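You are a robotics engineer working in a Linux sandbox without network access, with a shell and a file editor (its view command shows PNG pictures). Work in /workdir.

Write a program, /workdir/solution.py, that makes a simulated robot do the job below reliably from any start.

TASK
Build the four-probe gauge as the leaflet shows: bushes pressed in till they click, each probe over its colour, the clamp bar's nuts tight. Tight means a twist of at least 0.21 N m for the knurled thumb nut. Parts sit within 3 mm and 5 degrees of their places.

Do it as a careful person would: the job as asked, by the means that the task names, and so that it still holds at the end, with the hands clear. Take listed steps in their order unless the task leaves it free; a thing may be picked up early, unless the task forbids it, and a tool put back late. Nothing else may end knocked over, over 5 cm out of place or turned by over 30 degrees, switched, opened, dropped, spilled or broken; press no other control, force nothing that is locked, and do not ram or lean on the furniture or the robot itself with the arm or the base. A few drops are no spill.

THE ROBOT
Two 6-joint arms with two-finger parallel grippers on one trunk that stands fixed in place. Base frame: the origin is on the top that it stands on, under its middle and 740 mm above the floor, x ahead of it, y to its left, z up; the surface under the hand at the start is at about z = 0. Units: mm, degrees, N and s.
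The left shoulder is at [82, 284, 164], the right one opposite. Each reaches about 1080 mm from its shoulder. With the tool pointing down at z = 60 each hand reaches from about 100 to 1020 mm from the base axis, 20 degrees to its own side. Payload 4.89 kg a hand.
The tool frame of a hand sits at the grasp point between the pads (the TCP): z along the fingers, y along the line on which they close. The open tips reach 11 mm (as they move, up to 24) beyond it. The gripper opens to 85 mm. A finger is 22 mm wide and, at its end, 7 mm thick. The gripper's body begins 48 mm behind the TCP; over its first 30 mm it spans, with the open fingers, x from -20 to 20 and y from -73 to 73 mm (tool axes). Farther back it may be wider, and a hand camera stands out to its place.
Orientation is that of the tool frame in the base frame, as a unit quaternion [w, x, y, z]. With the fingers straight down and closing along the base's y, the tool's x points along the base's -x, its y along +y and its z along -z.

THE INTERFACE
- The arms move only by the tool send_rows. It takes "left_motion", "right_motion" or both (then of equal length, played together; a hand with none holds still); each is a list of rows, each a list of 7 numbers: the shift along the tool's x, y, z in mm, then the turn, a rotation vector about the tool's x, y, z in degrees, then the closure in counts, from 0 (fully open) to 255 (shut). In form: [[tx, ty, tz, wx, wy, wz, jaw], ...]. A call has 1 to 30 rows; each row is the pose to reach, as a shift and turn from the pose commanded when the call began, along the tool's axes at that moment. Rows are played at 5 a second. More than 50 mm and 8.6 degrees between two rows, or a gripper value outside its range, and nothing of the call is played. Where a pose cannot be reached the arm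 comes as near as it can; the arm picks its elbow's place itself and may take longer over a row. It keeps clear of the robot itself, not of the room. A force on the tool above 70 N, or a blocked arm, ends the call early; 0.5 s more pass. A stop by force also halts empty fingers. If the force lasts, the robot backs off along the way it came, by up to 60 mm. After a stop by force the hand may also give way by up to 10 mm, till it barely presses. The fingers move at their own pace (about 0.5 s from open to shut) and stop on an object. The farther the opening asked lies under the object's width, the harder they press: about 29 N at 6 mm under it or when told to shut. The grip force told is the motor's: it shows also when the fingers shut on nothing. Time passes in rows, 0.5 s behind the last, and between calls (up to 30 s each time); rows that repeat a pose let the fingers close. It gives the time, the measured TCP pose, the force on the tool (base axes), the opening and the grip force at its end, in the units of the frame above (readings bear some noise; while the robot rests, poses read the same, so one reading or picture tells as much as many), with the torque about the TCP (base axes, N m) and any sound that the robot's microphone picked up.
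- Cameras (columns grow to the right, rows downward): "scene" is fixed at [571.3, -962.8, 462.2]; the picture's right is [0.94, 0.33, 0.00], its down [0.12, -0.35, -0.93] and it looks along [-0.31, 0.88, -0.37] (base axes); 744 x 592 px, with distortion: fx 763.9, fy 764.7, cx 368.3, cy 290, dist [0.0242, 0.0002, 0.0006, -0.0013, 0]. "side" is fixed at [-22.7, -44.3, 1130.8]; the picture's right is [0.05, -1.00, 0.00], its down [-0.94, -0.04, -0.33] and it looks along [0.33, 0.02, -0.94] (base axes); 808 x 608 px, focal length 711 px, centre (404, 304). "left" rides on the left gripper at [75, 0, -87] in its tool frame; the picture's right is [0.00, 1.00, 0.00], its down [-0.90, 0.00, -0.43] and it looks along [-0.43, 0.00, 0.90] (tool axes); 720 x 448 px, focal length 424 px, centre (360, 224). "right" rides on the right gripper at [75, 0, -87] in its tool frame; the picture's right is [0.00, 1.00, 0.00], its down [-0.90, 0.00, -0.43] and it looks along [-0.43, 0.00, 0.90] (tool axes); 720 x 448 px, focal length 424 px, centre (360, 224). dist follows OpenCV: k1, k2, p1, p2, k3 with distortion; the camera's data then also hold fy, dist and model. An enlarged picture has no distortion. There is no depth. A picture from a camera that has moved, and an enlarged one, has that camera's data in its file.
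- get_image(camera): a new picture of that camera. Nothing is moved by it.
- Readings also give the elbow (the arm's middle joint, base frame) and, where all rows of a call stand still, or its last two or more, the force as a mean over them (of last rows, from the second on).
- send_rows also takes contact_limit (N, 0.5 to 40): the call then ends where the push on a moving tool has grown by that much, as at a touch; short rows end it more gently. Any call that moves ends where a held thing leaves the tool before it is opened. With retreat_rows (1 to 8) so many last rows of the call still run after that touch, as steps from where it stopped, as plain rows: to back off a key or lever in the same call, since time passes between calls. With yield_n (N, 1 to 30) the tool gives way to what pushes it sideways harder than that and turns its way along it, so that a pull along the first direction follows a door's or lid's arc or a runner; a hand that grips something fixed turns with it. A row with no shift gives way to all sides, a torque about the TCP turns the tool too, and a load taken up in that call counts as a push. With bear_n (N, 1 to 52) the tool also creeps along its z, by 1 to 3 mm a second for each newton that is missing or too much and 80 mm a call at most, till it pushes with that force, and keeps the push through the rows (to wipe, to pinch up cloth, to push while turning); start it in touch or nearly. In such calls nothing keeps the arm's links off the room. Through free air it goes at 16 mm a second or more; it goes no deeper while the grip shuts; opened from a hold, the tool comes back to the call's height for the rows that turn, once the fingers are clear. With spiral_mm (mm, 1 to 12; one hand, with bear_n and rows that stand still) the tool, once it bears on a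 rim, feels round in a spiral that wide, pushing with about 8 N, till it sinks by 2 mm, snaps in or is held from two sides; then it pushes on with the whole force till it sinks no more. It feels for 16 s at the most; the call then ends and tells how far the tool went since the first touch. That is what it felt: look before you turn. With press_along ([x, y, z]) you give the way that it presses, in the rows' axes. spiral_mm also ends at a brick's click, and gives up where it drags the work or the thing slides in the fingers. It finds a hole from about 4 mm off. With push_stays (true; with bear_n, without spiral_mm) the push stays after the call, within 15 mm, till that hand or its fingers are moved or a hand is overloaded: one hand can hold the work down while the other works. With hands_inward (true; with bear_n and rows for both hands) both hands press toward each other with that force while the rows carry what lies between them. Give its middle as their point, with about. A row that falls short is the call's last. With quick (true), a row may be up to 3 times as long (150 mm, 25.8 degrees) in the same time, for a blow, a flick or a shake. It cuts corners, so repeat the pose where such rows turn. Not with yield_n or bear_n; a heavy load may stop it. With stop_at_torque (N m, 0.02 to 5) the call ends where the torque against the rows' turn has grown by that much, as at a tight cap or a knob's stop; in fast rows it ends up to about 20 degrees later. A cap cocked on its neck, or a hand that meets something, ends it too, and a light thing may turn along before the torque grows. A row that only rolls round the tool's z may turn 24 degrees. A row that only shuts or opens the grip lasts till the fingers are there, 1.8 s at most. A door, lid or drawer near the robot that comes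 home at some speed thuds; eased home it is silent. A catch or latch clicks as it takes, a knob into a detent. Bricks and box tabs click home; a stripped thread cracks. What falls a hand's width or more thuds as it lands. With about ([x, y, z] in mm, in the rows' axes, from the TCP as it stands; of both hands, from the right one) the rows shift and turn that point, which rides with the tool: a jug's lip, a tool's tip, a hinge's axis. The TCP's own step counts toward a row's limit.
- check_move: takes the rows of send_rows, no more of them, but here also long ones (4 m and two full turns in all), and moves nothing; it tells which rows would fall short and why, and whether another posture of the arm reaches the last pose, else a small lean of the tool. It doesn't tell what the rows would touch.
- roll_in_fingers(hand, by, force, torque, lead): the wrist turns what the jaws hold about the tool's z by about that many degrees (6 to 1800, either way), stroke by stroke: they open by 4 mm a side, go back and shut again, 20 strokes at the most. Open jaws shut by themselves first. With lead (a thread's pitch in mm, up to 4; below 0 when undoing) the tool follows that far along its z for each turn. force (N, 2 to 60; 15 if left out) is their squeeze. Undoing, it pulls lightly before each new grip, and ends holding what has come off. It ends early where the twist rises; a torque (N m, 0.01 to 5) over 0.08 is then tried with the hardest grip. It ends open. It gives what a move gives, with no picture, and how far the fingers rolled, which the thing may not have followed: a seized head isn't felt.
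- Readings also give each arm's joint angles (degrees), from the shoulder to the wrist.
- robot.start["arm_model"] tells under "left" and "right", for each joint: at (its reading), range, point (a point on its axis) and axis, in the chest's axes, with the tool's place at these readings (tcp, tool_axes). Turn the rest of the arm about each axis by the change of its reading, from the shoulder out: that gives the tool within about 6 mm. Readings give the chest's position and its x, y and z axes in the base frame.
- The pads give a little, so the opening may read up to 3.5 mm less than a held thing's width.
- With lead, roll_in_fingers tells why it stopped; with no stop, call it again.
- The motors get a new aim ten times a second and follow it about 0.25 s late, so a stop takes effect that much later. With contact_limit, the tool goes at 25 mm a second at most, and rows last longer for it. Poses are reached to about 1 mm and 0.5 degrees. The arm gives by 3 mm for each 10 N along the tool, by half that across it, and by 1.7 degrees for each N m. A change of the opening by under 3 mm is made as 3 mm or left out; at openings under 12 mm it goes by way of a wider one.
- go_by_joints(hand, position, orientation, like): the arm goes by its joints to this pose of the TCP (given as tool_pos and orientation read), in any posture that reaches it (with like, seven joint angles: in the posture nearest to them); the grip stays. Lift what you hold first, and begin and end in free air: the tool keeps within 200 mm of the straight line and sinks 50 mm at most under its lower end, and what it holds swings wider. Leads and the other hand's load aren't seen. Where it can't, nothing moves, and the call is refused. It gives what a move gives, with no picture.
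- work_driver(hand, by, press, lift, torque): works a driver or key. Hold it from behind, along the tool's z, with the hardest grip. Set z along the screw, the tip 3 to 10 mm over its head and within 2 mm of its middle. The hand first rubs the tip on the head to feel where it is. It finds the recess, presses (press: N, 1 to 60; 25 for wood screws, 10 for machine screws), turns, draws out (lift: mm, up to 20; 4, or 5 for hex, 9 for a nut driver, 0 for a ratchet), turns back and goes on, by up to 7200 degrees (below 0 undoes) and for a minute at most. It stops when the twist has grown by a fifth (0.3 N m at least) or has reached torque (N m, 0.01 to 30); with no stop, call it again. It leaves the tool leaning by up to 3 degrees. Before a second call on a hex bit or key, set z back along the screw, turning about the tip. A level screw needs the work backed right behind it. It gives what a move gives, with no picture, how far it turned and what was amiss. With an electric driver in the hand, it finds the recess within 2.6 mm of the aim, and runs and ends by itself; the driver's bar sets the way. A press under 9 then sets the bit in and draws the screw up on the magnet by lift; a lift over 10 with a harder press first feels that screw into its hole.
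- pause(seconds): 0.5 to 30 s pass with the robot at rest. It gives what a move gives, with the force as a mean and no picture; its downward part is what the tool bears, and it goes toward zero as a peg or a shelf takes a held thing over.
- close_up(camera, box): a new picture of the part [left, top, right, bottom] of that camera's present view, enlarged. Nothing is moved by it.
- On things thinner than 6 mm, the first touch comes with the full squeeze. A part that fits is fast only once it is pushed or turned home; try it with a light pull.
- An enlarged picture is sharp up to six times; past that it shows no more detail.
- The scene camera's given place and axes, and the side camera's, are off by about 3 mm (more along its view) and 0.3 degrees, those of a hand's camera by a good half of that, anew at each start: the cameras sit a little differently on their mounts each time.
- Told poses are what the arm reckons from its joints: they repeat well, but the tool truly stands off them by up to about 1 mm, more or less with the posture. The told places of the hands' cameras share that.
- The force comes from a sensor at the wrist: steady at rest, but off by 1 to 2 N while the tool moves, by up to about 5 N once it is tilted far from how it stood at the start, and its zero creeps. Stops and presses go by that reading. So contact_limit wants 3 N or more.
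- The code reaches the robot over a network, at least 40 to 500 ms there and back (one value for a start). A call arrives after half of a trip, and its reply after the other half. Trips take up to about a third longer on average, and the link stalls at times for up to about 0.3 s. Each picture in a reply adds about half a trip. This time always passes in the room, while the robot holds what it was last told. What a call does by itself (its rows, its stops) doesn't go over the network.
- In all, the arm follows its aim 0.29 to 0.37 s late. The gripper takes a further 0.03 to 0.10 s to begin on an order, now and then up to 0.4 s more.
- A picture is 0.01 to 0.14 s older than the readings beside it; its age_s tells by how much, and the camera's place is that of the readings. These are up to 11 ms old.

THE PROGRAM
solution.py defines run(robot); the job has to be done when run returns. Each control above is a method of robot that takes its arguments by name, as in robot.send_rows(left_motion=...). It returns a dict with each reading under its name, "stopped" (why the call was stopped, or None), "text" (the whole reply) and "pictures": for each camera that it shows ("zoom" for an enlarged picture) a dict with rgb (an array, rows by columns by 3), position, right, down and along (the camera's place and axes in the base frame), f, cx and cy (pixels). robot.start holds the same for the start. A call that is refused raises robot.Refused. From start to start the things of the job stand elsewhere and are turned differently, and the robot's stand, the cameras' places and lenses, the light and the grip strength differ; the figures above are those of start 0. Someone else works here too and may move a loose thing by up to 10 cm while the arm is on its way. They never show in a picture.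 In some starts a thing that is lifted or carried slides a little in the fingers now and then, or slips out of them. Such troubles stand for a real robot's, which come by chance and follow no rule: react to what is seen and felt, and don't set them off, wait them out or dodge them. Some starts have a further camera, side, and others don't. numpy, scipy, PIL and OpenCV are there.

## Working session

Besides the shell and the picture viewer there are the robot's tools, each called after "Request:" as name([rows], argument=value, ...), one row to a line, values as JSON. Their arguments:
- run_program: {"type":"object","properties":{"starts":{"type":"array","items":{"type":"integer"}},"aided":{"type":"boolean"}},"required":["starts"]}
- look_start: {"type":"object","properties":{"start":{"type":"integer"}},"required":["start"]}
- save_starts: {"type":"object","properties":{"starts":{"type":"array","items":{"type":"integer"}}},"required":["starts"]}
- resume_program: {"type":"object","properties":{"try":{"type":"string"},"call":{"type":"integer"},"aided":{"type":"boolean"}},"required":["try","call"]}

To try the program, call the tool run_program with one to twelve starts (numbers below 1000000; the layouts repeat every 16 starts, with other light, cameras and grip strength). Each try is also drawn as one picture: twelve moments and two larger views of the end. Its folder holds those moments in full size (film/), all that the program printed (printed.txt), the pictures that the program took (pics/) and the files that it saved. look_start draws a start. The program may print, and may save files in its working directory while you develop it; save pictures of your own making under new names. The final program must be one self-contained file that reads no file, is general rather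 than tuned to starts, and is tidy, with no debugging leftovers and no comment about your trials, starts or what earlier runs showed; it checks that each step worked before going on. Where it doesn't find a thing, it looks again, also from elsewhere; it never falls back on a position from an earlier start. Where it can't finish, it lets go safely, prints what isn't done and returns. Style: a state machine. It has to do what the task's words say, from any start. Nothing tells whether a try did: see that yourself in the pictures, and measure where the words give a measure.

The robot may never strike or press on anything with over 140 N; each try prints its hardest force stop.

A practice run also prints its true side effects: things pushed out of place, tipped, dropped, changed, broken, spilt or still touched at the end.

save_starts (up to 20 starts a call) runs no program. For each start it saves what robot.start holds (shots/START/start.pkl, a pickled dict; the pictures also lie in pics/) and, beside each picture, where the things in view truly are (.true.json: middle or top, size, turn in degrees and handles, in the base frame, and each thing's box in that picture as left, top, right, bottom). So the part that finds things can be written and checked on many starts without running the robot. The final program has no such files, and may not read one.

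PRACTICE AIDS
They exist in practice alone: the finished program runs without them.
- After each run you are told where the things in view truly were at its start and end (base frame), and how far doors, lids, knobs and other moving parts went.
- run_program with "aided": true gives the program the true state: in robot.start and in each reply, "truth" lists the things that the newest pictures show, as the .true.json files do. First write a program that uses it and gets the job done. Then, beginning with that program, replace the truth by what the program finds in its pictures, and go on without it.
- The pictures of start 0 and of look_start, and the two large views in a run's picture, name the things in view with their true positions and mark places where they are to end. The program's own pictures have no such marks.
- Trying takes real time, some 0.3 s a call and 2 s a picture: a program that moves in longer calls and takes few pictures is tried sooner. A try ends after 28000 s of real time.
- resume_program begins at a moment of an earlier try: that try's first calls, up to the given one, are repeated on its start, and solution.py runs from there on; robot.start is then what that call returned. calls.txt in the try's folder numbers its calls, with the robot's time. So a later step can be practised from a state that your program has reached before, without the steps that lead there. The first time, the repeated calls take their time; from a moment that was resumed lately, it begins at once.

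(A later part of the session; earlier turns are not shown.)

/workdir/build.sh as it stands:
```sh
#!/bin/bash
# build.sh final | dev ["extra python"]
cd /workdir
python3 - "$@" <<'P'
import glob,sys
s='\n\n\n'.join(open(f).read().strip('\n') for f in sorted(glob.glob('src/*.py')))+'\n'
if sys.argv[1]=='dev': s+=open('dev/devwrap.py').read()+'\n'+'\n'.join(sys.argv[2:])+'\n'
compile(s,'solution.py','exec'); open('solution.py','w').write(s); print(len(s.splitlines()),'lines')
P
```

```bash
cd /workdir && cat src/f_plan.py; cat dev/devwrap.py
```

```text
# --------------------------------------------------------------------------------------------
# Planning looks, grasps and placements
# --------------------------------------------------------------------------------------------

RELEASE = 7.0  # How much wider than a part the fingers open to let it go.
HOVER = 45.0
ASKEW = 9.0  # The awkwardness of a pinch that does not meet a part squarely.
# The tilts in which each kind of part may be put down, with their awkwardness.
RESTS = {"bush": ((84, 0), (100, 0.5), (114, 1), (0, 5), (55, 6), (180, 9)),
         "probe": ((84, 0), (100, 0.5), (114, 1), (55, 9)),
         "nut": ((0, 0), (20, 0.5), (90, 4), (180, 9)),
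         "bar": ((0, 0), (93, 9))}


class Slot:
    """A place in the frame for one part.

    The part rests at seat. It enters stroke above that, and may be let go up to drop above it.
    It goes in when it is off by no more than slack. The hand that brings it may lean by up to
    lean and reach below the part's origin by up to overhang. From its seat the part is pressed
    or screwed down by travel, of which it has gone sunk.
    """

    def __init__(self, shape, x, z, stroke, drop, slack, lean, overhang, travel=0.0):
        self.shape, self.seat, self.travel, self.sunk = shape, shift(x, 0, z), travel, 0.0
        self.stroke, self.drop, self.slack, self.lean, self.overhang = stroke, drop, slack, lean, overhang
        self.tried = self.filled = self.jammed = self.done = False
        self.setbacks = 0

    @property
    def name(self):
        return f"{self.shape.name} at {self.seat[0, 3]:+.0f} mm"


def slots_for(colours):
    """The leaflet's steps, in their order."""
    return ([Slot(BUSH, x, BEAM_TOP + 5.7, 14.8, 8, 1.5, 66, 12, 1.2) for x in HOLES]
            + [Slot(PROBES[colour], x, BUSH_TOP + 9, PROBE_LENGTHS[colour] - 18, 10, 2.2, 66, 17)
               for x, colour in zip(HOLES, colours)]
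            + [Slot(BAR, 0, POST_TOP, STUD_TOP - POST_TOP, 0, 1.2, 15, np.inf)]
            + [Slot(NUT, x, STUD_TOP + 3, 6.5, 0, 1.2, 35, 14, 7.5) for x in STUDS])


def squeeze_cost(gap, ample):
    return (np.maximum(ample - gap, 0) / 1.5) ** 2


def swing_cost(arm, poses):
    return np.nan_to_num(np.abs(arm.solve(poses) - arm.angles).max(-1), nan=1e6) / 180


def pinches(part):
    """Ways to pinch a part: line of closing, points that the pads must cover, width, awkwardness."""
    shape, axis = part.shape, part.axis
    if shape is BAR:
        for sign in (-1, 1):
            yield sign * part.pose[:3, 0], carry(part.pose, [(0, -5, 21), (0, 5, 21)]), 50.0, 0
            yield sign * part.pose[:3, 1], carry(part.pose, [(-5, 0, 21), (5, 0, 21)]), 22.0, 2
        return
    level = pointing(part.at, axis, np.cross(Z, axis) if abs(axis[2]) < 0.999 else None)
    for index, (radius, low, high) in enumerate(shape.sections[:1 if shape is NUT else 2]):
        span = np.array([0.3, 0.7]) * min(high - low, 16) + 1.5 * index
        spots = part.at + np.outer(high - span, axis)
        for roll in range(0, 360, 12):
            yield (level @ turn(Z, roll))[:3, 1], spots, 2.0 * radius, 2.5 * index
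    if abs(axis[2]) < 0.45:
        ends = part.at + np.outer((shape.tip, shape.top), axis)
        for across in (axis, -axis, unit(axis * (1, 1, 0)), -unit(axis * (1, 1, 0))):
            yield across, ends, np.ptp(part.skin @ across), 2.0
        for sign, roll in itertools.product((-1, 1), range(0, 360, 45) if shape.kind == "probe" else ()):
            rim = carry(level @ turn(Z, roll), [(5.5, 0, -9), (5.5, 0, 9)])
            if rim[:, 2].mean() > part.at[2] - 1:
                yield sign * axis, rim, 18.0, 2.5
    if shape.kind != "probe" and abs(axis[2]) < 0.9:
        for across in map(heading, range(0, 360, 12)):
            reach = (part.skin - part.skin.mean(0)) @ across
            middle = part.skin.mean(0) + (reach.min() + reach.max()) / 2 * across
            yield across, middle + np.outer((-4, 4), np.cross(Z, across)), np.ptp(reach), ASKEW


def fit_fingers(tool, spots, width, part, fixed, loose, overhang):
    """Where on the pads a part is best taken, and from what opening: cost, pose and opening."""
    offsets = np.array([(x, 0, depth - tip_reach(width)) for x in (-8, -5, -2, 0, 2, 5, 8) for depth in range(2, 13)])
    poses = np.repeat(tool[None], len(offsets), 0)
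    poses[:, :3, 3] = carry(tool, offsets)
    on_pad = carry(inverse(tool), spots) - offsets[:, None]
    cover = np.minimum(PAD_HALF_WIDTH - np.abs(on_pad[..., 0]), tip_reach(width) - on_pad[..., 2]).min(1)
    shut = carry(poses, finger_points(width))
    # The pads give in the grip, and the tips come forward as the fingers close.
    floor_gap = clearance(fixed, carry(poses, finger_points(width - 4)), enough=4)
    usable = (cover > (0.8 if width > 30 else -1.2)) & (floor_gap > 0.9) & (clearance(loose, shut, enough=4) > 0)
    spare = overhang + ((shut - part.at) @ part.axis).min(1)
    usable &= (clearance(part.solids, shut, enough=4) > -0.4) & (spare > 0)
    if not usable.any():
        return None
    poses, on_pad, options = poses[usable], on_pad[usable].mean(1), []
    base = (0.45 * np.maximum(4.5 - cover[usable], 0) + 0.4 * np.maximum(2 - floor_gap[usable], 0)
            + 0.15 * np.maximum(4 - spare[usable], 0) + 0.02 * np.abs(on_pad[:, 0]) + 0.02 * (tip_reach(width) - on_pad[:, 2]))
    for side in (2.5, 4.0, 6.5):
        if width + 2 * side <= FULL_OPENING:
            fingers = carry(poses, finger_points(width + 2 * side))
            # A hand is stopped by touch on its way down, so gaps below count less than those beside it.
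            gap = np.minimum.reduce([clearance(fixed + loose, fingers + 4 * Z, enough=6),
                                     clearance(loose, fingers, enough=6) + 2,
                                     clearance(part.solids, fingers + 3 * Z, enough=6), np.full(len(poses), side)])
            costs = np.where((gap > 0.3) & (clearance(fixed + part.solids, fingers, enough=4) > 0.6),
                             base + squeeze_cost(gap, 5), np.inf)
            options.append((costs.min(), poses[costs.argmin()], width + 2 * side))
    best = min(options, key=lambda option: option[0], default=None)
    return best if best and np.isfinite(best[0]) else None


def resting(load, width):
    """The tool's pose that sets a held part down on the table at the origin, and its awkwardness."""
    best, least = (None, np.inf), np.inf
    points, radii = hand_cover(width + RELEASE, load)
    for tilt, awkward in RESTS[load.shape.kind]:
        tools = np.array([turn(Y, tilt) @ turn(Z, roll) for roll in range(0, 360, 5)]) @ inverse(load.pose)
        tool = tools[tools[:, 2, 2].argmin()]
        low = carry(tool, load.skin)[:, 2].min()
        height = max(0.8 - low, (np.where(radii > 0, HAND_GAP + 1, 0.8) + radii - carry(tool, points)[:, 2]).max())
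        steep = angle_between(tool[:3, 2], -Z)
        cost = awkward + (steep / 45) ** 2 + (height + low) / 3
        if height + low < 5 and steep < 62 and cost < least:
            best, least = (lifted(tool, height), awkward), cost
    return best


class Planner:
    """Chooses poses that the arms can take without touching anything they should not."""

    def __init__(self, body, bench):
        self.body, self.bench = body, bench

    def viewpoints(self, arm, points, solids, count, distance=0.0):
        """Poses at the travelling level from which a hand sees the points from different sides."""
        target, opening = points.mean(0), arm.opening if arm.load else FULL_OPENING
        poses = np.array([turn(Z, yaw) @ FINGERS_DOWN @ turn(Y, pitch)
                          for yaw in np.arange(0, 360, 20) + self.body.chance.uniform(0, 20) for pitch in (-12, 3, 18)])
        cameras = poses @ arm.mount
        heights = raised(poses, opening, arm.load)[:, 2, 3] + cameras[:, 2, 3] + 1
        ways = cameras[:, :3, 2]
        eyes = target - ways * np.maximum((heights - target[2]) / -ways[:, 2], distance)[:, None]
        poses[:, :3, 3] = eyes - cameras[:, :3, 3]
        merit = np.array([1 - hidden(solids, eye, points, -0.6).mean() for eye in eyes]) * 2
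        merit[self.body.leeway(arm, poses, opening, solids) < 3] = -np.inf
        merit -= 0.4 * swing_cost(arm, poses)
        chosen, apart = [], np.full(len(poses), 48.0)
        while len(chosen) < count and np.isfinite(merit.max()):
            best = np.argmax(merit + apart / 30)
            chosen.append(best)
            apart, merit[best] = np.minimum(apart, angle_between(ways, ways[best])), -np.inf
        rolls = arm.solve(poses[chosen])[:, 5]
        order = np.argsort(rolls * (1 if chosen and arm.angles[5] < rolls.mean() else -1))
        return poses[chosen][order]

    def grasp(self, part, slots, unrest):
        """The best way to take a part: to put it in a slot if that can be, else to lay it out better.

        unrest shuffles the choice, so that a grasp that has failed is not just tried again.
        """
        body, shape, solids = self.body, part.shape, self.bench.solids(part)
        near = [solid for solid in solids if solid.distance(part.at) < 130]
        loose = solids_of(other for other in self.bench.loose if other is not part)
        fixed = [TABLE] + [solid for solid in self.bench.fixed_solids() if solid.distance(part.at) < 130]
        ways = []
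        for across, spots, width, awkward in pinches(part):
            aside = abs(90 - angle_between(across, Z))
            for pitch in range(-60, 61, 10) if aside < (50 if shape is BAR else 30) else ():
                tool = pointing(spots.mean(0), across[2] * across - Z, across) @ turn(Y, pitch)
                lean = angle_between(tool[:3, 2], -part.axis)
                cost = awkward + (aside / 15) ** 2 + (pitch / 50) ** 2
                if not awkward and lean <= slots[0].lean:
                    blind = lean > 22 and tool[:3, 0] @ part.axis > 0 and shape is not BUSH
                    ways.append((cost + (lean / 40) ** 2 + 3 * blind, tool, spots, width, awkward, True))
                ways.append((cost + 5, tool, spots, width, awkward, False))
        options = []
        for rank, arm in enumerate(body.nearest_first(part.at) if ways else ()):
            tools = np.array([tool @ shift(0, 0, 5 - tip_reach(width)) for _, tool, _, width, *_ in ways])
            for way, leeway in zip(ways, body.leeway(arm, tools, 30, near)):
                if leeway > -6:
                    options.append((way[0] + 0.7 * rank + unrest * body.chance.random(), arm) + way[1:])
        best = None
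        for cost, arm, tool, spots, width, awkward, direct in sorted(options, key=lambda option: option[0]):
            if best and cost > best.cost:
                break
            fingers = fit_fingers(tool, spots, width, part, fixed, loose, slots[0].overhang if direct else np.inf)
            if not fingers or best and cost + fingers[0] > best.cost:
                continue
            extra, pose, opening = fingers
            across = pose[:3, 1]
            hover = shift(*HOVER * unit(Z - across[2] * across)) @ pose
            load = self.as_held(part, pose)
            leeway = min(body.access(arm, np.array([pose, hover]), opening, solids, load))
            cost += extra + max(6 - leeway, 0) / 6
            if leeway < 0 or best and cost > best.cost:
                continue
            if not direct:
                cost += resting(load, width)[1]
            if not np.isfinite(cost) or best and cost > best.cost:
                continue
            goal = self.placement(arm, load, width, slots, solids, 0.7) if direct else self.lay_out(arm, load, width, solids)
            if goal is not None:
                best = SimpleNamespace(cost=cost, arm=arm, pose=pose, hover=hover, opening=opening, width=width,
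                                       narrowest=15.0 if awkward == ASKEW else width, load=load, direct=direct)
        return best

    @staticmethod
    def as_held(part, tool):
        """The part in the tool's frame, squared up by the pads; a turned part gets the tool's y."""
        load = part.moved(inverse(tool))
        if part.shape is not BAR and abs(load.axis[1]) < 0.5:
            load.pose = pointing(load.at, load.axis * (1, 0, 1), Y)
        return load

    def placement(self, arm, load, width, slots, solids, reserve=0.0):
        """The slot and the turn of the hand in which a held part goes in with the most room."""
        best = None
        for slot in slots:
            yaws = (0, 180) if slot.shape is BAR else range(0, 360, 10)
            seats = np.array([slot.seat @ turn(Z, yaw) for yaw in yaws])
            tools = self.bench.frame.pose @ seats @ inverse(load.pose)
            fingers = carry(tools, np.vstack([finger_points(width), finger_points(width + RELEASE)]))
            drops = np.arange(slot.drop + 5.0)
            gaps = np.array([clearance(solids, fingers + drop * Z, enough=6) - reserve for drop in drops])
            first = np.argmax(gaps >= 1.5, 0)
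            usable = (gaps.max(0) >= 1.5) & (first <= slot.drop)
            if not usable.any():
                continue
            seats, first, gaps = seats[usable], first[usable], gaps[:, usable]
            tools = lifted(tools[usable], drops[first])
            leeway = self.body.access(arm, tools, width + RELEASE, solids, load) - 2 * reserve
            costs = (squeeze_cost(gaps[first + 4, np.arange(len(first))], 5) + 0.1 * first
                     + np.maximum(8 - leeway, 0) / 4 + swing_cost(arm, tools))
            k = np.argmin(np.where(leeway >= 0, costs, np.inf))
            if leeway[k] >= 0 and not (best and best.cost <= costs[k]):
                best = SimpleNamespace(cost=costs[k], slot=slot, seat=seats[k], drop=drops[first[k]])
        return best

    def lay_out(self, arm, load, width, solids, unrest=0.0):
        """A pose in which to put a held part down on the free table, where it is easy to take."""
        body, tool = self.body, resting(load, width)[0]
        if tool is None:
            return None
        spots = np.array([(x, y, 10.0) for x in range(150, 526, 25) for y in range(-230, 396, 25)])
        robot = TRUNK + [post(*each.shoulder[:2], 120, 0, 200) for each in body.arms]
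        room = clearance(solids + robot, spots[:, None], enough=110)
        # Under the shelf the arms have little room, and at the left edge a part that rolls is lost.
        costs = (np.linalg.norm(spots - arm.pose[:3, 3], axis=1) / 500 + np.maximum(70 - room, 0) / 10
                 + (110 - room) / 50 + np.maximum(spots[:, :2] - (450, 240), 0).sum(1) / 30
                 + np.maximum(-arm.side * spots[:, 1] - 20, 0) / 30 + unrest * body.chance.random(len(spots)))
        places = np.array([standing(x, y, yaw) for x, y, _ in spots[np.argsort(costs)[:40]] for yaw in range(0, 360, 30)])
        # A part is laid on its side so that a hand can next come at it aslant from its head's end.
        again = np.array([places @ shift(0, 0, 12) @ turn(Y, slant) @ FINGERS_DOWN @ shift(0, 0, -15)
                          for slant in ((25, 45) if load.moved(tool).axis[2] < 0.9 else (0, 0))])
        leeway = np.minimum(body.access(arm, places @ tool, width + RELEASE, solids, load),
                            clearance(solids + robot, carry(places @ tool, load.skin)) - 8)
        costs = (np.repeat(np.sort(costs)[:40], 12) + np.maximum(10 - leeway, 0) / 5
                 + 0.5 * swing_cost(arm, places @ tool) + 2 * (body.access(arm, again, 40, solids) < 3).sum(0)
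                 + 0.7 * (body.access(body.other(arm), again[1], 40, solids) < 3))
        best = np.argmin(np.where(leeway >= 0, costs, np.inf))
        return places[best] @ tool if leeway[best] >= 0 else None

    def upright(self, tips, opening, solids, sweep=0):
        """An arm and its pose with the finger tips straight over a point and room to roll by sweep."""
        yaws = np.arange(0, 360, 10)
        poses = np.array([shift(*tips + tip_reach(opening) * Z) @ turn(Z, yaw) @ FINGERS_DOWN for yaw in yaws])
        gaps = clearance(solids, carry(lifted(poses, 4), finger_points(opening)), enough=8)
        options = []
        for arm in self.body.arms:
            leeway = np.minimum(self.body.access(arm, poses, opening, solids), gaps - 2)
            leeway = np.min([np.roll(leeway, k) for k in range(-sweep // 10, sweep // 10 + 1)], 0)
            away = gap_between(arm.pose, self.body.parking(arm))[0] < 10
            costs = np.where(leeway >= 0, np.maximum(6 - leeway, 0) / 3 + swing_cost(arm, poses) + 3 * away, np.inf)
            options.append((costs.min(), arm, poses[costs.argmin()]))
        cost, arm, pose = min(options, key=lambda option: option[0])
        if not np.isfinite(cost):
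            raise Trouble("no hand can come straight over the place")
        return arm, pose


# ================= development wrapper =================
import pickle, time, os, sys
np.set_printoptions(precision=2, suppress=True, linewidth=200)
DEV = dict(calls=[], t0=time.time(), states=0, truth=[], fits=0)
LOG = open('log.txt', 'w', buffering=1)
def log(*a): print(f"[{len(DEV['calls'])+DEV.get('base',0):4d} {time.time()-DEV['t0']:5.0f}s]", *a, file=LOG)
def _named():
    d = {n: globals()[n] for n in ('BUSH', 'NUT', 'BAR', 'FRAME', 'BUSH_BOARD', 'BAR_BOARD', 'LEAFLET')}
    d.update({'P' + c: p for c, p in PROBES.items()})
    d.update({n: globals()[n] for n in ('Job', 'Body', 'Bench', 'Planner', 'Arm', 'Slot', 'Thing', 'View', 'Solid', 'State')})
    return d
class _P(pickle.Pickler):
    def persistent_id(self, o):
        if isinstance(o, Rec): return 'robot'
        if isinstance(o, (Shape, type)):
            for n, v in _named().items():
                if v is o: return n
class _U(pickle.Unpickler):
    def persistent_load(self, n): return self.robot if n == 'robot' else _named()[n]
def _vget(self):
    d = dict(self.__dict__); d['maps'] = {}; d['rgb'] = d['rgb'].astype(np.float16); return d
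def _vset(self, d): self.__dict__.update(d); self.rgb = self.rgb.astype(np.float32)
View.__getstate__, View.__setstate__ = _vget, _vset
Solid.colour = None
def load_job(f, robot):
    u = _U(open(f, 'rb')); u.robot = robot; job = u.load(); old = job.bench.slots
    if old:
        for a, b in zip(old, slots_for([s.shape.colour for s in old[4:8]])):
            keep = {k: getattr(a, k) for k in ('filled', 'done', 'setbacks', 'sunk', 'tried', 'jammed') if hasattr(a, k)}
            a.__dict__.update(b.__dict__); a.__dict__.update(keep)
    for k, v in vars(Job(robot)).items(): job.__dict__.setdefault(k, v)
    return job
class Rec:
    def __init__(self, robot): self.r, self.start, self.Refused = robot, robot.start, robot.Refused
    def __getattr__(self, name):
        def f(**kw):
            r = getattr(self.r, name)(**kw)
            keep = {k: v for k, v in r.items() if k != 'pictures'}
            keep['pictures'] = {c: dict(p, rgb=cv2.imencode('.png', np.ascontiguousarray(p['rgb']))[1]) for c, p in (r.get('pictures') or {}).items()}
            DEV['calls'].append(name)
            with open('calls.pkl', 'ab') as o: pickle.dump((name, kw, keep), o)
            if r.get('truth') and r.get('pictures'): DEV['truth'] = r['truth']
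            if name not in ('get_image', 'close_up'):
                h = kw.get('hand') or ('left' if 'left_motion' in kw else 'right')
                o = {k: v for k, v in kw.items() if not k.endswith('motion')}
                if o or r['stopped'] or r.get('heard') or VERBOSE:
                    log('   ', name, h, o, r[h + '_tool_pos'], 'F', r[h + '_wrist_force'], 'gap', r[h + '_finger_gap'], r[h + '_finger_force'], 'STOP ' + r['stopped'][:150] if r['stopped'] else '', 'HEARD ' + str(r.get('heard')) if r.get('heard') else '')
                if name == 'roll_in_fingers': log('       rolled', r.get('fingers rolled'), r.get('strokes'))
            for k in r:
                if 'leant' in k and k not in DEV: DEV[k] = 1; log('!!!', k)
            return r
        return f
VERBOSE = False
NAMES = {'bush': 'brass guide bush', 'nut': 'knurled thumb nut', 'clamp bar': 'red clamp bar', 'frame': 'gauge frame', 'bar board': 'clamp bar board'}
def vs_truth(th):
    sh = th.shape; c = carry(th.pose, (sh.skin.min(0) + sh.skin.max(0)) / 2); name = NAMES.get(sh.name, sh.name.replace('probe', 'gauge probe'))
    t = min([t for t in DEV['truth'] if t['name'] == name], key=lambda t: np.linalg.norm(c - t['centre']), default=None)
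    s = f"{sh.name} {th.at.round(1)} tilt {angle_between(th.axis, Z):.0f}"
    return s + (f" (err {(c - t['centre']).round(1)} true tilt {t['tilt']})" if t else '')
def _wrap(owner, name, after):
    f = getattr(owner, name)
    def g(*a, **k):
        t = time.time(); r = f(*a, **k); after(a, r, time.time() - t); return r
    setattr(owner, name, g)
_fit = fit
def fit(thing, views, solids, doubt, *a, **k):
    p = thing.pose; r = _fit(thing, views, solids, doubt, *a, **k)
    DEV['last'] = (thing, r)
    if sys._getframe(1).f_code.co_name in ('refit', 'pick', 'depth_in', 'calibrate'):
        log('      fit', sys._getframe(1).f_code.co_name, f'q {r:.2f} moved', (thing.at - p[:3, 3]).round(1), f'{gap_between(p, thing.pose)[1]:.1f}deg', vs_truth(thing))
    if sys._getframe(1).f_code.co_name == 'measure_load': DEV.setdefault('loadq', []).append(round(float(r), 2))
    return r
_fp = fit_part
def fit_part(*a):
    r = _fp(*a)
    if r[1] and r[0] > 0.25: log(f'      part {r[0]:.2f}', vs_truth(r[1]))
    return r
def _g(a, r, t):
    log(f'      grasp {t:.1f}s', r and f"{r.arm.name} cost {r.cost:.1f} direct {r.direct} w {r.width:.1f} open {r.opening:.1f} tilt {angle_between(r.pose[:3,2],-Z):.0f} lean {angle_between(r.load.axis,-Z):.0f} camside {r.load.axis[0]<0} at {r.load.at} tcp {r.pose[:3,3]}")
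_wrap(Planner, 'grasp', _g)
def _m(a, r, t):
    L = a[1].load; log('      load', L.at, 'axis', L.axis, f'lean {angle_between(L.axis,-Z):.1f}', DEV.pop('loadq', ''), vs_truth(L.moved(a[1].pose)))
_wrap(Job, 'measure_load', _m)
def _state(name):
    f = getattr(Job, name)
    def g(self):
        n = len(DEV['calls']) + DEV.get('base', 0)
        log('STATE', name, self.slot and self.slot.name)
        if name not in ('choose',) and not DEV.get('replay'):
            with open(f'state_{n:04d}_{name}.pkl', 'wb') as o: _P(o).dump(self)
        try: r = f(self)
        except Trouble as e: log('TROUBLE', e); raise
        except Exception:
            import traceback; log('CRASH', traceback.format_exc()); raise
        if name == 'calibrate': log('mounts', [a.mount[:3, 3] for a in self.body.arms], [s.name for s in self.bench.slots[4:8]])
        if STOP and STOP(self, name, r): return None
        return r
    setattr(Job, name, g)
MISHAPS = []   # (kind, fixture or None, x, y, lowest z, yaw, tool pitch): let go there, unbeknown to the job
_insert = Job.insert
def _mishap(self):
    arm = self.holder()
    m = next((m for m in MISHAPS if m[0] == arm.load.shape.kind), None)
    if m:
        MISHAPS.remove(m); _, fx, x, y, z, yaw, pitch = m; body = self.body; solids = self.bench.solids()
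        base = self.bench.fixtures[fx].pose if fx else np.eye(4)
        for k in range(600):
            extra = (0, 180)[k] if k < 2 else body.chance.uniform(0, 360); dx, dy = body.chance.normal(size=2) * k / 4
            pose = base @ shift(x + dx, y + dy, 0) @ turn(Z, yaw + extra) @ FINGERS_DOWN @ turn(Y, pitch)
            pose = shift(*(pose[:3, 3] - carry(pose, arm.load.at)) * (1, 1, 0)) @ pose
            pose = lifted(pose, z - min(carry(pose, arm.load.skin)[:, 2].min(), carry(pose, finger_points(arm.opening))[:, 2].min()))
            if body.access(arm, pose[None], arm.opening + 14, solids, arm.load)[0] > 0 and clearance(solids, carry(pose, arm.load.skin)) > 3 and 170 < pose[0, 3] < 500 and abs(pose[1, 3]) < 430:
                jaw = arm.jaw; body.travel(arm, pose, solids); body.set_jaw(arm, arm.opening + 14); body.rise(arm); body.set_jaw(arm, jaw)
                log('MISHAP', m[0], m[2:], extra, pose[:3, 3]); break
        else: log('MISHAP not reachable', m)
    return _insert(self)
Job.insert = _mishap
for _s in State: _state(_s.name.lower())
STOP = RESUME = None
def run(robot):
    rec = Rec(robot)
    if RESUME: rec.start = pickle.load(open(os.path.dirname(RESUME) + '/start.pkl', 'rb'))
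    pickle.dump({k: v for k, v in rec.start.items()}, open('start.pkl', 'wb'))
    try:
        if RESUME:
            job = load_job(RESUME, rec); n, name = os.path.basename(RESUME)[6:-4].split('_', 1); DEV['base'] = int(n)
            job.run(State[name.upper()])
        else:
            job = Job(rec); job.run()
    except Exception as e:
        import traceback; log('CRASH', traceback.format_exc()); print('CRASH', repr(e)[:200]); raise SystemExit(1)
    print(f"calls {len(DEV['calls'])}, setbacks {job.setbacks}, real {time.time()-DEV['t0']:.0f}s")
```

```bash
cd /workdir && ./build.sh final && grep -n "open(\|pickle\|truth\|DEV\|RESUME" solution.py; python3 -c "import solution; print('ok')"; cp solution.py dev/final_v1.py
```

```text
2057 lines
ok
```

Request:
run_program(starts=[100,101,102,103,104,105,106,107,108,109,110,111])

```text
start 100: the simulator could not run this start; take another

start 101: the simulator could not run this start; take another

start 102: the simulator could not run this start; take another

start 103: the program ran to its end; ended at 1556 s after 568 calls; force stops 0; side effects: none; picture: runs/024_start103/film.png
truly, at the start (base frame, mm): gauge frame middle [326.0, -85.0, 67.0], turned -115.0 degrees; red gauge probe middle [240.0, 124.0, 15.0], turned 179.0 degrees; yellow gauge probe middle [363.0, 251.0, 48.0], turned -90.0 degrees; green gauge probe middle [393.0, 76.0, 12.0], turned 6.0 degrees; blue gauge probe middle [363.0, 203.0, 45.0], turned -90.0 degrees; red clamp bar middle [363.0, -361.0, 37.0], turned -90.0 degrees; brass guide bush middle [230.0, 291.0, 13.0], turned -11.0 degrees; brass guide bush middle [402.0, 188.0, 21.0], turned -178.0 degrees; brass guide bush middle [304.0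, 118.0, 21.0], turned -54.0 degrees; brass guide bush middle [203.0, 169.0, 9.0], turned -84.0 degrees; knurled thumb nut middle [320.0, -327.0, 16.0], turned 93.0 degrees; knurled thumb nut middle [286.0, -493.0, 12.0], turned -47.0 degrees; leaflet middle [552.0, -187.0, 133.0], turned -85.0 degrees; bush board middle [318.0, 179.0, 17.0], turned -90.0 degrees; clamp bar board middle [318.0, -361.0, 10.0], turned -90.0 degrees
truly, at the end (base frame, mm): gauge frame middle [325.0, -85.0, 67.0], turned -115.0 degrees; red gauge probe middle [351.0, -31.0, 68.0], turned -118.0 degrees; yellow gauge probe middle [334.0, -67.0, 59.0], turned 65.0 degrees; green gauge probe middle [317.0, -103.0, 65.0], turned 89.0 degrees; blue gauge probe middle [300.0, -139.0, 62.0], turned -89.0 degrees; red clamp bar middle [326.0, -84.0, 129.0], turned -115.0 degrees; brass guide bush middle [317.0, -103.0, 69.0], turned 167.0 degrees; brass guide bush middle [333.0, -67.0, 69.0], turned 172.0 degrees; brass guide bush middle [300.0, -139.0, 69.0], turned 171.0 degrees; brass guide bush middle [350.0, -30.0, 69.0], turned -149.0 degrees; knurled thumb nut middle [282.0, -177.0, 127.0], turned 72.0 degrees; knurled thumb nut middle [368.0, 8.0, 127.0], turned -19.0 degrees; white wiping cloth middle [255.0, -773.0, 18.0], its own corners [[295.0, -857.0, 1.0], [218.0, -820.0, 1.0], [207.0, -772.0, 1.0], [290.0, -642.0, 1.0]], 30% lying open; clamp bar board middle [318.0, -361.0, 10.0], turned -90.0 degrees
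insert: the bush does not sit still in the fingers
insert: the bush does not sit still in the fingers
insert: the bush does not sit still in the fingers
insert: the yellow probe does not sit still in the fingers
insert: the yellow probe does not sit still in the fingers
the gauge is built

start 104: the simulator could not run this start; take another

start 105: the simulator could not run this start; take another

start 106: the simulator could not run this start; take another

start 107: the program ran to its end; ended at 1562 s after 574 calls; force stops 0; side effects: none; picture: runs/024_start107/film.png
truly, at the start (base frame, mm): gauge frame middle [313.0, -71.0, 67.0], turned -90.0 degrees; red gauge probe middle [209.0, 166.0, 7.0], turned 5.0 degrees; yellow gauge probe middle [363.0, 251.0, 48.0], turned -90.0 degrees; green gauge probe middle [330.0, 257.0, 15.0], turned 169.0 degrees; blue gauge probe middle [363.0, 203.0, 45.0], turned -90.0 degrees; red clamp bar middle [342.0, -385.0, 37.0], turned -85.0 degrees; brass guide bush middle [220.0, 301.0, 9.0], turned -1.0 degrees; brass guide bush middle [377.0, 292.0, 13.0], turned -131.0 degrees; brass guide bush middle [323.0, 141.0, 21.0], turned 178.0 degrees; brass guide bush middle [242.0, 131.0, 21.0], turned 95.0 degrees; knurled thumb nut middle [289.0, -401.0, 16.0], turned 36.0 degrees; knurled thumb nut middle [260.0, -482.0, 16.0], turned -102.0 degrees; leaflet middle [539.0, -93.0, 133.0], turned -88.0 degrees; bush board middle [318.0, 179.0, 17.0], turned -90.0 degrees
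truly, at the end (base frame, mm): gauge frame middle [312.0, -71.0, 67.0], turned -90.0 degrees; red gauge probe middle [312.0, -11.0, 68.0], turned -13.0 degrees; yellow gauge probe middle [312.0, -52.0, 59.0], turned 119.0 degrees; green gauge probe middle [312.0, -91.0, 65.0], turned 40.0 degrees; blue gauge probe middle [312.0, -131.0, 62.0], turned -51.0 degrees; red clamp bar middle [312.0, -71.0, 129.0], turned 90.0 degrees; brass guide bush middle [312.0, -131.0, 69.0], turned -165.0 degrees; brass guide bush middle [312.0, -91.0, 69.0], turned -155.0 degrees; brass guide bush middle [312.0, -51.0, 69.0], turned 156.0 degrees; brass guide bush middle [312.0, -11.0, 69.0], turned 60.0 degrees; knurled thumb nut middle [313.0, -173.0, 127.0], turned -26.0 degrees; knurled thumb nut middle [311.0, 31.0, 127.0], turned -169.0 degrees; white wiping cloth middle [254.0, -773.0, 18.0], its own corners [[295.0, -857.0, 1.0], [218.0, -820.0, 1.0], [207.0, -773.0, 1.0], [290.0, -643.0, 1.0]], 30% lying open; clamp bar board middle [298.0, -389.0, 10.0], turned -85.0 degrees; orange wiping cloth middle [15.0, -746.0, 15.0], its own corners [[-29.0, -867.0, 10.0], [9.0, -789.0, 1.0], [80.0, -643.0, 1.0], [110.0, -765.0, 1.0]], 32% lying open
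insert: the yellow probe does not sit still in the fingers
insert: the yellow probe does not sit still in the fingers
insert: the yellow probe does not sit still in the fingers
insert: the yellow probe does not sit still in the fingers
the gauge is built

start 108: the program ran to its end; ended at 1599 s after 606 calls; force stops 0; side effects: none; picture: runs/024_start108/film.png
truly, at the start (base frame, mm): gauge frame middle [258.0, -31.0, 67.0], turned -90.0 degrees; red gauge probe middle [368.0, 326.0, 7.0], turned -160.0 degrees; yellow gauge probe middle [313.0, 301.0, 48.0], turned -90.0 degrees; green gauge probe middle [303.0, 121.0, 12.0], turned 49.0 degrees; blue gauge probe middle [313.0, 253.0, 45.0], turned -90.0 degrees; red clamp bar middle [316.0, -315.0, 37.0], turned -92.0 degrees; brass guide bush middle [341.0, 132.0, 21.0], turned -92.0 degrees; brass guide bush middle [271.0, 182.0, 21.0], turned 105.0 degrees; brass guide bush middle [181.0, 277.0, 21.0], turned -64.0 degrees; brass guide bush middle [252.0, 219.0, 21.0], turned -179.0 degrees; knurled thumb nut middle [213.0, -235.0, 16.0], turned 29.0 degrees; knurled thumb nut middle [272.0, -332.0, 16.0], turned -72.0 degrees; leaflet middle [527.0, -66.0, 133.0], turned -90.0 degrees; clamp bar board middle [271.0, -314.0, 10.0], turned -92.0 degrees; leaflet middle [519.0, 300.0, 813.0], turned -90.0 degrees
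truly, at the end (base frame, mm): gauge frame middle [257.0, -31.0, 67.0], turned -90.0 degrees; red gauge probe middle [257.0, 29.0, 68.0], turned 126.0 degrees; yellow gauge probe middle [257.0, -11.0, 59.0], turned 25.0 degrees; green gauge probe middle [257.0, -51.0, 65.0], turned 133.0 degrees; blue gauge probe middle [257.0, -91.0, 62.0], turned -127.0 degrees; red clamp bar middle [257.0, -31.0, 129.0], turned -90.0 degrees; brass guide bush middle [257.0, -91.0, 69.0], turned -173.0 degrees; brass guide bush middle [257.0, -51.0, 69.0], turned 127.0 degrees; brass guide bush middle [257.0, -11.0, 69.0], turned -118.0 degrees; brass guide bush middle [257.0, 29.0, 69.0], turned 124.0 degrees; knurled thumb nut middle [257.0, 71.0, 127.0], turned 50.0 degrees; knurled thumb nut middle [257.0, -133.0, 127.0], turned -90.0 degrees; white wiping cloth middle [204.0, -723.0, 18.0], its own corners [[245.0, -807.0, 1.0], [168.0, -770.0, 1.0], [157.0, -723.0, 1.0], [240.0, -593.0, 1.0]], 30% lying open; clamp bar board middle [271.0, -314.0, 10.0], turned -92.0 degrees
insert: the bush does not sit still in the fingers
insert: the bush does not sit still in the fingers
insert: the bush does not sit still in the fingers
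insert: the bush does not sit still in the fingers
insert: the bush does not sit still in the fingers
insert: the bush does not sit still in the fingers
insert: the bush does not sit still in the fingers
insert: the yellow probe does not sit still in the fingers
insert: the blue probe does not sit still in the fingers
the gauge is built

start 109: the program ran to its end; ended at 1239 s after 581 calls; force stops 0; side effects: none; picture: runs/024_start109/film.png
truly, at the start (base frame, mm): gauge frame middle [305.0, -53.0, 67.0], turned -9.0 degrees; red gauge probe middle [237.0, 160.0, 15.0], turned -161.0 degrees; yellow gauge probe middle [353.0, 248.0, 48.0], turned -89.0 degrees; green gauge probe middle [229.0, 109.0, 15.0], turned -4.0 degrees; blue gauge probe middle [354.0, 200.0, 45.0], turned -89.0 degrees; red clamp bar middle [370.0, -352.0, 37.0], turned -85.0 degrees; brass guide bush middle [311.0, 92.0, 21.0], turned -160.0 degrees; brass guide bush middle [275.0, 41.0, 11.0], turned -173.0 degrees; brass guide bush middle [415.0, 120.0, 9.0], turned -47.0 degrees; brass guide bush middle [394.0, 242.0, 21.0], turned 176.0 degrees; knurled thumb nut middle [231.0, -252.0, 16.0], turned 109.0 degrees; knurled thumb nut middle [316.0, -429.0, 16.0], turned -142.0 degrees; leaflet middle [582.0, -3.0, 133.0], turned -89.0 degrees; bush board middle [310.0, 175.0, 17.0], turned -89.0 degrees; clamp bar board middle [325.0, -355.0, 10.0], turned -85.0 degrees
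truly, at the end (base frame, mm): gauge frame middle [305.0, -53.0, 67.0], turned -9.0 degrees; red gauge probe middle [237.0, 160.0, 15.0], turned -161.0 degrees; yellow gauge probe middle [279.0, 59.0, 19.0], turned 147.0 degrees; green gauge probe middle [229.0, 109.0, 15.0], turned -4.0 degrees; blue gauge probe middle [354.0, 200.0, 45.0], turned -89.0 degrees; red clamp bar middle [370.0, -352.0, 37.0], turned -85.0 degrees; brass guide bush middle [325.0, -56.0, 69.0], turned -164.0 degrees; brass guide bush middle [285.0, -50.0, 69.0], turned 62.0 degrees; brass guide bush middle [246.0, -44.0, 69.0], turned -105.0 degrees; brass guide bush middle [364.0, -62.0, 69.0], turned -174.0 degrees; knurled thumb nut middle [231.0, -252.0, 16.0], turned 109.0 degrees; knurled thumb nut middle [316.0, -429.0, 16.0], turned -142.0 degrees; white wiping cloth middle [254.0, -773.0, 18.0], its own corners [[295.0, -857.0, 1.0], [218.0, -820.0, 1.0], [207.0, -773.0, 1.0], [290.0, -643.0, 1.0]], 30% lying open; clamp bar board middle [325.0, -355.0, 10.0], turned -85.0 degrees; orange wiping cloth middle [15.0, -746.0, 15.0], its own corners [[-29.0, -867.0, 10.0], [9.0, -789.0, 1.0], [80.0, -643.0, 1.0], [110.0, -765.0, 1.0]], 32% lying open
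lay_out: the left arm's move ended early: stopped in row 4 (left hand): the held thing left the tool; the commanded pose is now the measured one
insert: the bush does not sit still in the fingers
insert: the bush does not sit still in the fingers
insert: the bush does not sit still in the fingers
insert: the bush does not sit still in the fingers
insert: the bush does not sit still in the fingers
insert: the bush does not sit still in the fingers
insert: the yellow probe does not sit still in the fingers
insert: the yellow probe does not sit still in the fingers
insert: the yellow probe does not sit still in the fingers
insert: the yellow probe does not sit still in the fingers
insert: the yellow probe does not sit still in the fingers
insert: the yellow probe does not sit still in the fingers
insert: the yellow probe does not sit still in the fingers
insert: the yellow probe does not sit still in the fingers
insert: the yellow probe does not sit still in the fingers
confirm: the yellow probe at +20 mm is not in its place
not done: blue probe at -60 mm, green probe at -20 mm, yellow probe at +20 mm, red probe at +60 mm, clamp bar at +0 mm, nut at -102 mm, nut at +102 mm

start 110: the simulator could not run this start; take another

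start 111: the simulator could not run this start; take another
```

```bash
cd /workdir; ls runs | grep 024; ls runs/024_start108 | head; head -c 6000 runs/024_start108/calls.txt; cat dev/lg.sh
```

```text
024_start100
024_start101
024_start102
024_start103
024_start104
024_start105
024_start106
024_start107
024_start108
024_start109
024_start110
024_start111
calls.txt
film
film.png
pics
printed.txt
solution.py
1 2.6 s send_rows
2 5.2 s send_rows
3 7.6 s send_rows
4 10.9 s send_rows
5 11.1 s get_image
6 13.7 s send_rows
7 13.9 s get_image
8 16.5 s send_rows
9 16.7 s get_image
10 18.9 s send_rows
11 19.1 s get_image
12 21.7 s send_rows
13 21.9 s get_image
14 24.5 s send_rows
15 24.8 s get_image
16 27.4 s send_rows
17 30.4 s send_rows
18 30.7 s get_image
19 33.2 s send_rows
20 33.5 s get_image
21 35.9 s send_rows
22 36.1 s get_image
23 38.3 s send_rows
24 38.5 s get_image
25 40.9 s send_rows
26 41.1 s get_image
27 43.7 s send_rows
28 43.9 s get_image
29 61.0 s send_rows
30 65.7 s send_rows
31 65.9 s get_image
32 69.9 s send_rows
33 70.1 s get_image
34 76.0 s send_rows
35 76.2 s get_image
36 80.2 s send_rows
37 80.4 s get_image
38 86.7 s send_rows
39 91.7 s send_rows
40 92.0 s get_image
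41 95.9 s send_rows
42 96.2 s get_image
43 101.8 s send_rows
44 102.0 s get_image
45 106.6 s send_rows
46 106.9 s get_image
47 111.8 s send_rows
48 112.5 s close_up
49 117.0 s send_rows
50 117.5 s close_up
51 123.5 s send_rows
52 124.1 s close_up
53 134.9 s send_rows
54 137.6 s send_rows
55 138.2 s close_up
56 140.9 s send_rows
57 145.4 s send_rows
58 147.6 s send_rows
59 150.9 s send_rows
60 153.8 s send_rows
61 157.2 s send_rows
62 157.6 s get_image
63 158.2 s close_up
64 160.6 s send_rows
65 161.0 s get_image
66 161.7 s close_up
67 164.0 s send_rows
68 164.7 s get_image
69 165.4 s close_up
70 167.7 s send_rows
71 168.1 s get_image
72 168.8 s close_up
73 171.2 s send_rows
74 171.5 s get_image
75 176.6 s send_rows
76 177.2 s get_image
77 180.9 s send_rows
78 181.3 s get_image
79 182.0 s close_up
80 184.3 s send_rows
81 184.7 s get_image
82 185.4 s close_up
83 187.7 s send_rows
84 188.3 s get_image
85 189.0 s close_up
86 191.4 s send_rows
87 191.8 s get_image
88 192.5 s close_up
89 194.6 s send_rows
90 195.0 s get_image
91 201.8 s send_rows
92 202.6 s get_image
93 206.4 s send_rows
94 206.8 s get_image
95 207.4 s close_up
96 209.8 s send_rows
97 210.2 s get_image
98 210.9 s close_up
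99 213.2 s send_rows
100 213.8 s get_image
101 214.5 s close_up
102 217.6 s send_rows
103 218.0 s get_image
104 218.8 s close_up
105 221.0 s send_rows
106 225.2 s send_rows
107 227.2 s send_rows
108 229.4 s send_rows
109 231.6 s send_rows
110 233.5 s send_rows
111 233.9 s close_up
112 236.6 s send_rows
113 238.9 s send_rows
114 244.3 s send_rows
115 246.3 s send_rows
116 248.5 s send_rows
117 251.2 s send_rows
118 251.6 s close_up
119 257.1 s send_rows
120 257.5 s close_up
121 261.7 s send_rows
122 262.1 s close_up
123 273.1 s send_rows
124 275.9 s send_rows
125 276.3 s close_up
126 278.9 s send_rows
127 283.2 s send_rows
128 285.2 s send_rows
129 288.4 s send_rows
130 290.8 s send_rows
131 293.8 s send_rows
132 294.2 s get_image
133 294.9 s close_up
134 297.2 s send_rows
135 297.7 s get_image
136 298.3 s close_up
137 300.7 s send_rows
138 301.1 s get_image
139 301.8 s close_up
140 304.1 s send_rows
141 304.8 s get_image
142 305.4 s close_up
143 308.4 s send_rows
144 308.8 s get_image
145 313.9 s send_rows
146 314.3 s get_image
147 317.1 s send_rows
148 317.5 s get_image
149 318.2 s close_up
150 320.6 s send_rows
151 321.2 s get_image
152 321.9 s close_up
153 324.2 s send_rows
154 324.6 s get_image
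155 325.3 s close_up
156 328.4 s send_rows
157 328.8 s get_image
158 329.5 s close_up
159 331.7 s send_rows
160 336.1 s send_rows
161 338.1 s send_rows
162 340.5 s send_rows
163 342.7 s send_rows
164 344.7 s send_rows
165 345.1 s close_up
166 347.4 s send_rows
167 349.8 s send_rows
168 354.3 s send_rows
169 356.3 s send_rows
170 358.7 s send_rows
171 363.6 s send_rows
172 364.0 s close_up
173 368.6 s send_rows
174 369.0 s close_up
175 373.9 s send_rows
176 374.3 s close_up
177 382.6 s send_rows
178 385.4 s send_rows
179 385.8 s close_up
180 388.2 s send_rows
181 392.4 s send_rows
182 394.4 s send_rows
183 397.6 s send_rows
184 399.9 s send_rows
185 402.6 s send_rows
186 402.9 s get_image
187 403.6 s close_up
188 406.0 s send_rows
189 406.4 s get_image
190 407.1 s close_up
191 409.4 s send_rows
192 409.9 s get_image
193 410.6 s close_up
194 413.2 s send_rows
195 413.6 s get_image
196 414.3 s close_up
197 416.6 s send_rows
198 417.0 s get_image
199 422.1 s send_rows
200 422.5 s get_image
201 427.2 s send_rows
202 427.9 s get_image
203 428.5 s close_up
204 431.6 s send_rows
205 432.1 s get_image
206 432.9 s close_up
207 435.2 s send_rows
208 439.7 s send_rows
209 441.7 s send_rows
210 443.9 s send_rows
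211 446.1 s send_rows
212 448.1 s send_rows
213 448.6 s close_up
214 451.5 s send_rows
215 454.1 s send_rows
216 459.6 s send_rows
217 461.6 s send_rows
218 463.9 s send_rows
219 467.5 s send_rows
220 468.0 s close_up
221 472.4 s send_rows
222 472.8 s close_up
223 478.7 s send_rows
224 479.4 s close_up
225 486.2 s send_rows
226 488.9 s send_rows
227 489.4 s close_up
228 492.0 s send_rows
229 496.2 s send_rows
230 498.3 s send_rows
231 501.3 s send_rows
232 503.8 s send_rows
233 507.3 s send_rows
234 508.0 s get_image
235 508.9 s close_up
236 511.6 s send_rows
237 512.1 s get_image
238 512.9 s close_up
239 515.5 s send_rows
240 516.0 s get_image
241 516.9 s close_up
242 519.5 s send_rows
243 520.0 s get_image
244 520.9 s close_up
245 524.2 s send_rows
246 524.7 s get_image
247 530.3 s send_rows
248 530.8 s get_image
249 535.6 s send_rows
250 536.2 s get_image
251 536.9 s close_up
252 539.5 s send_rows
253 540.0 s get_image
254 540.8 s close_up
255 543.5 s send_rows
256 544.0 s get_image
257 544.8 s close_up
258 547.4 s send_rows
259 547.9 s get_image
260 548.8 s close_up
261 552.9 s send_rows
262 553.4 s get_image
263 559.1 s send_rows
264 559.6 s get_image
265 563.3 s send_rows
266 563.9 s get_image
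267 564.9 s close_up
268 567.6 s send_rows
269 568.1 s get_image
270 569.0 s close_up
271 571.6 s send_rows
272 572.1 s get_image
273 572.9 s close_up
274 575.4 s send_rows
275 575.9 s get_image
276 576.9 s close_up
277 580.0 s send_rows
278 580.5 s get_image
279 585.0 s send_rows
280 585.5 s get_image
281 589.4 s send_rows
282 589.9 s get_image
283 59#!/bin/bash
# lg.sh run from to
grep -v "STATE choose" /workdir/runs/$1/log.txt | sed 's/: the force on the tool changed.*HEARD/ HEARD/;s/: the force on the tool changed.*//' | cut -c1-200 | awk -v a=$2 -v b=$3 -F'[][]' '{split($2,x," "); if (x[1]>=a && x[1]<=b) print}'
```

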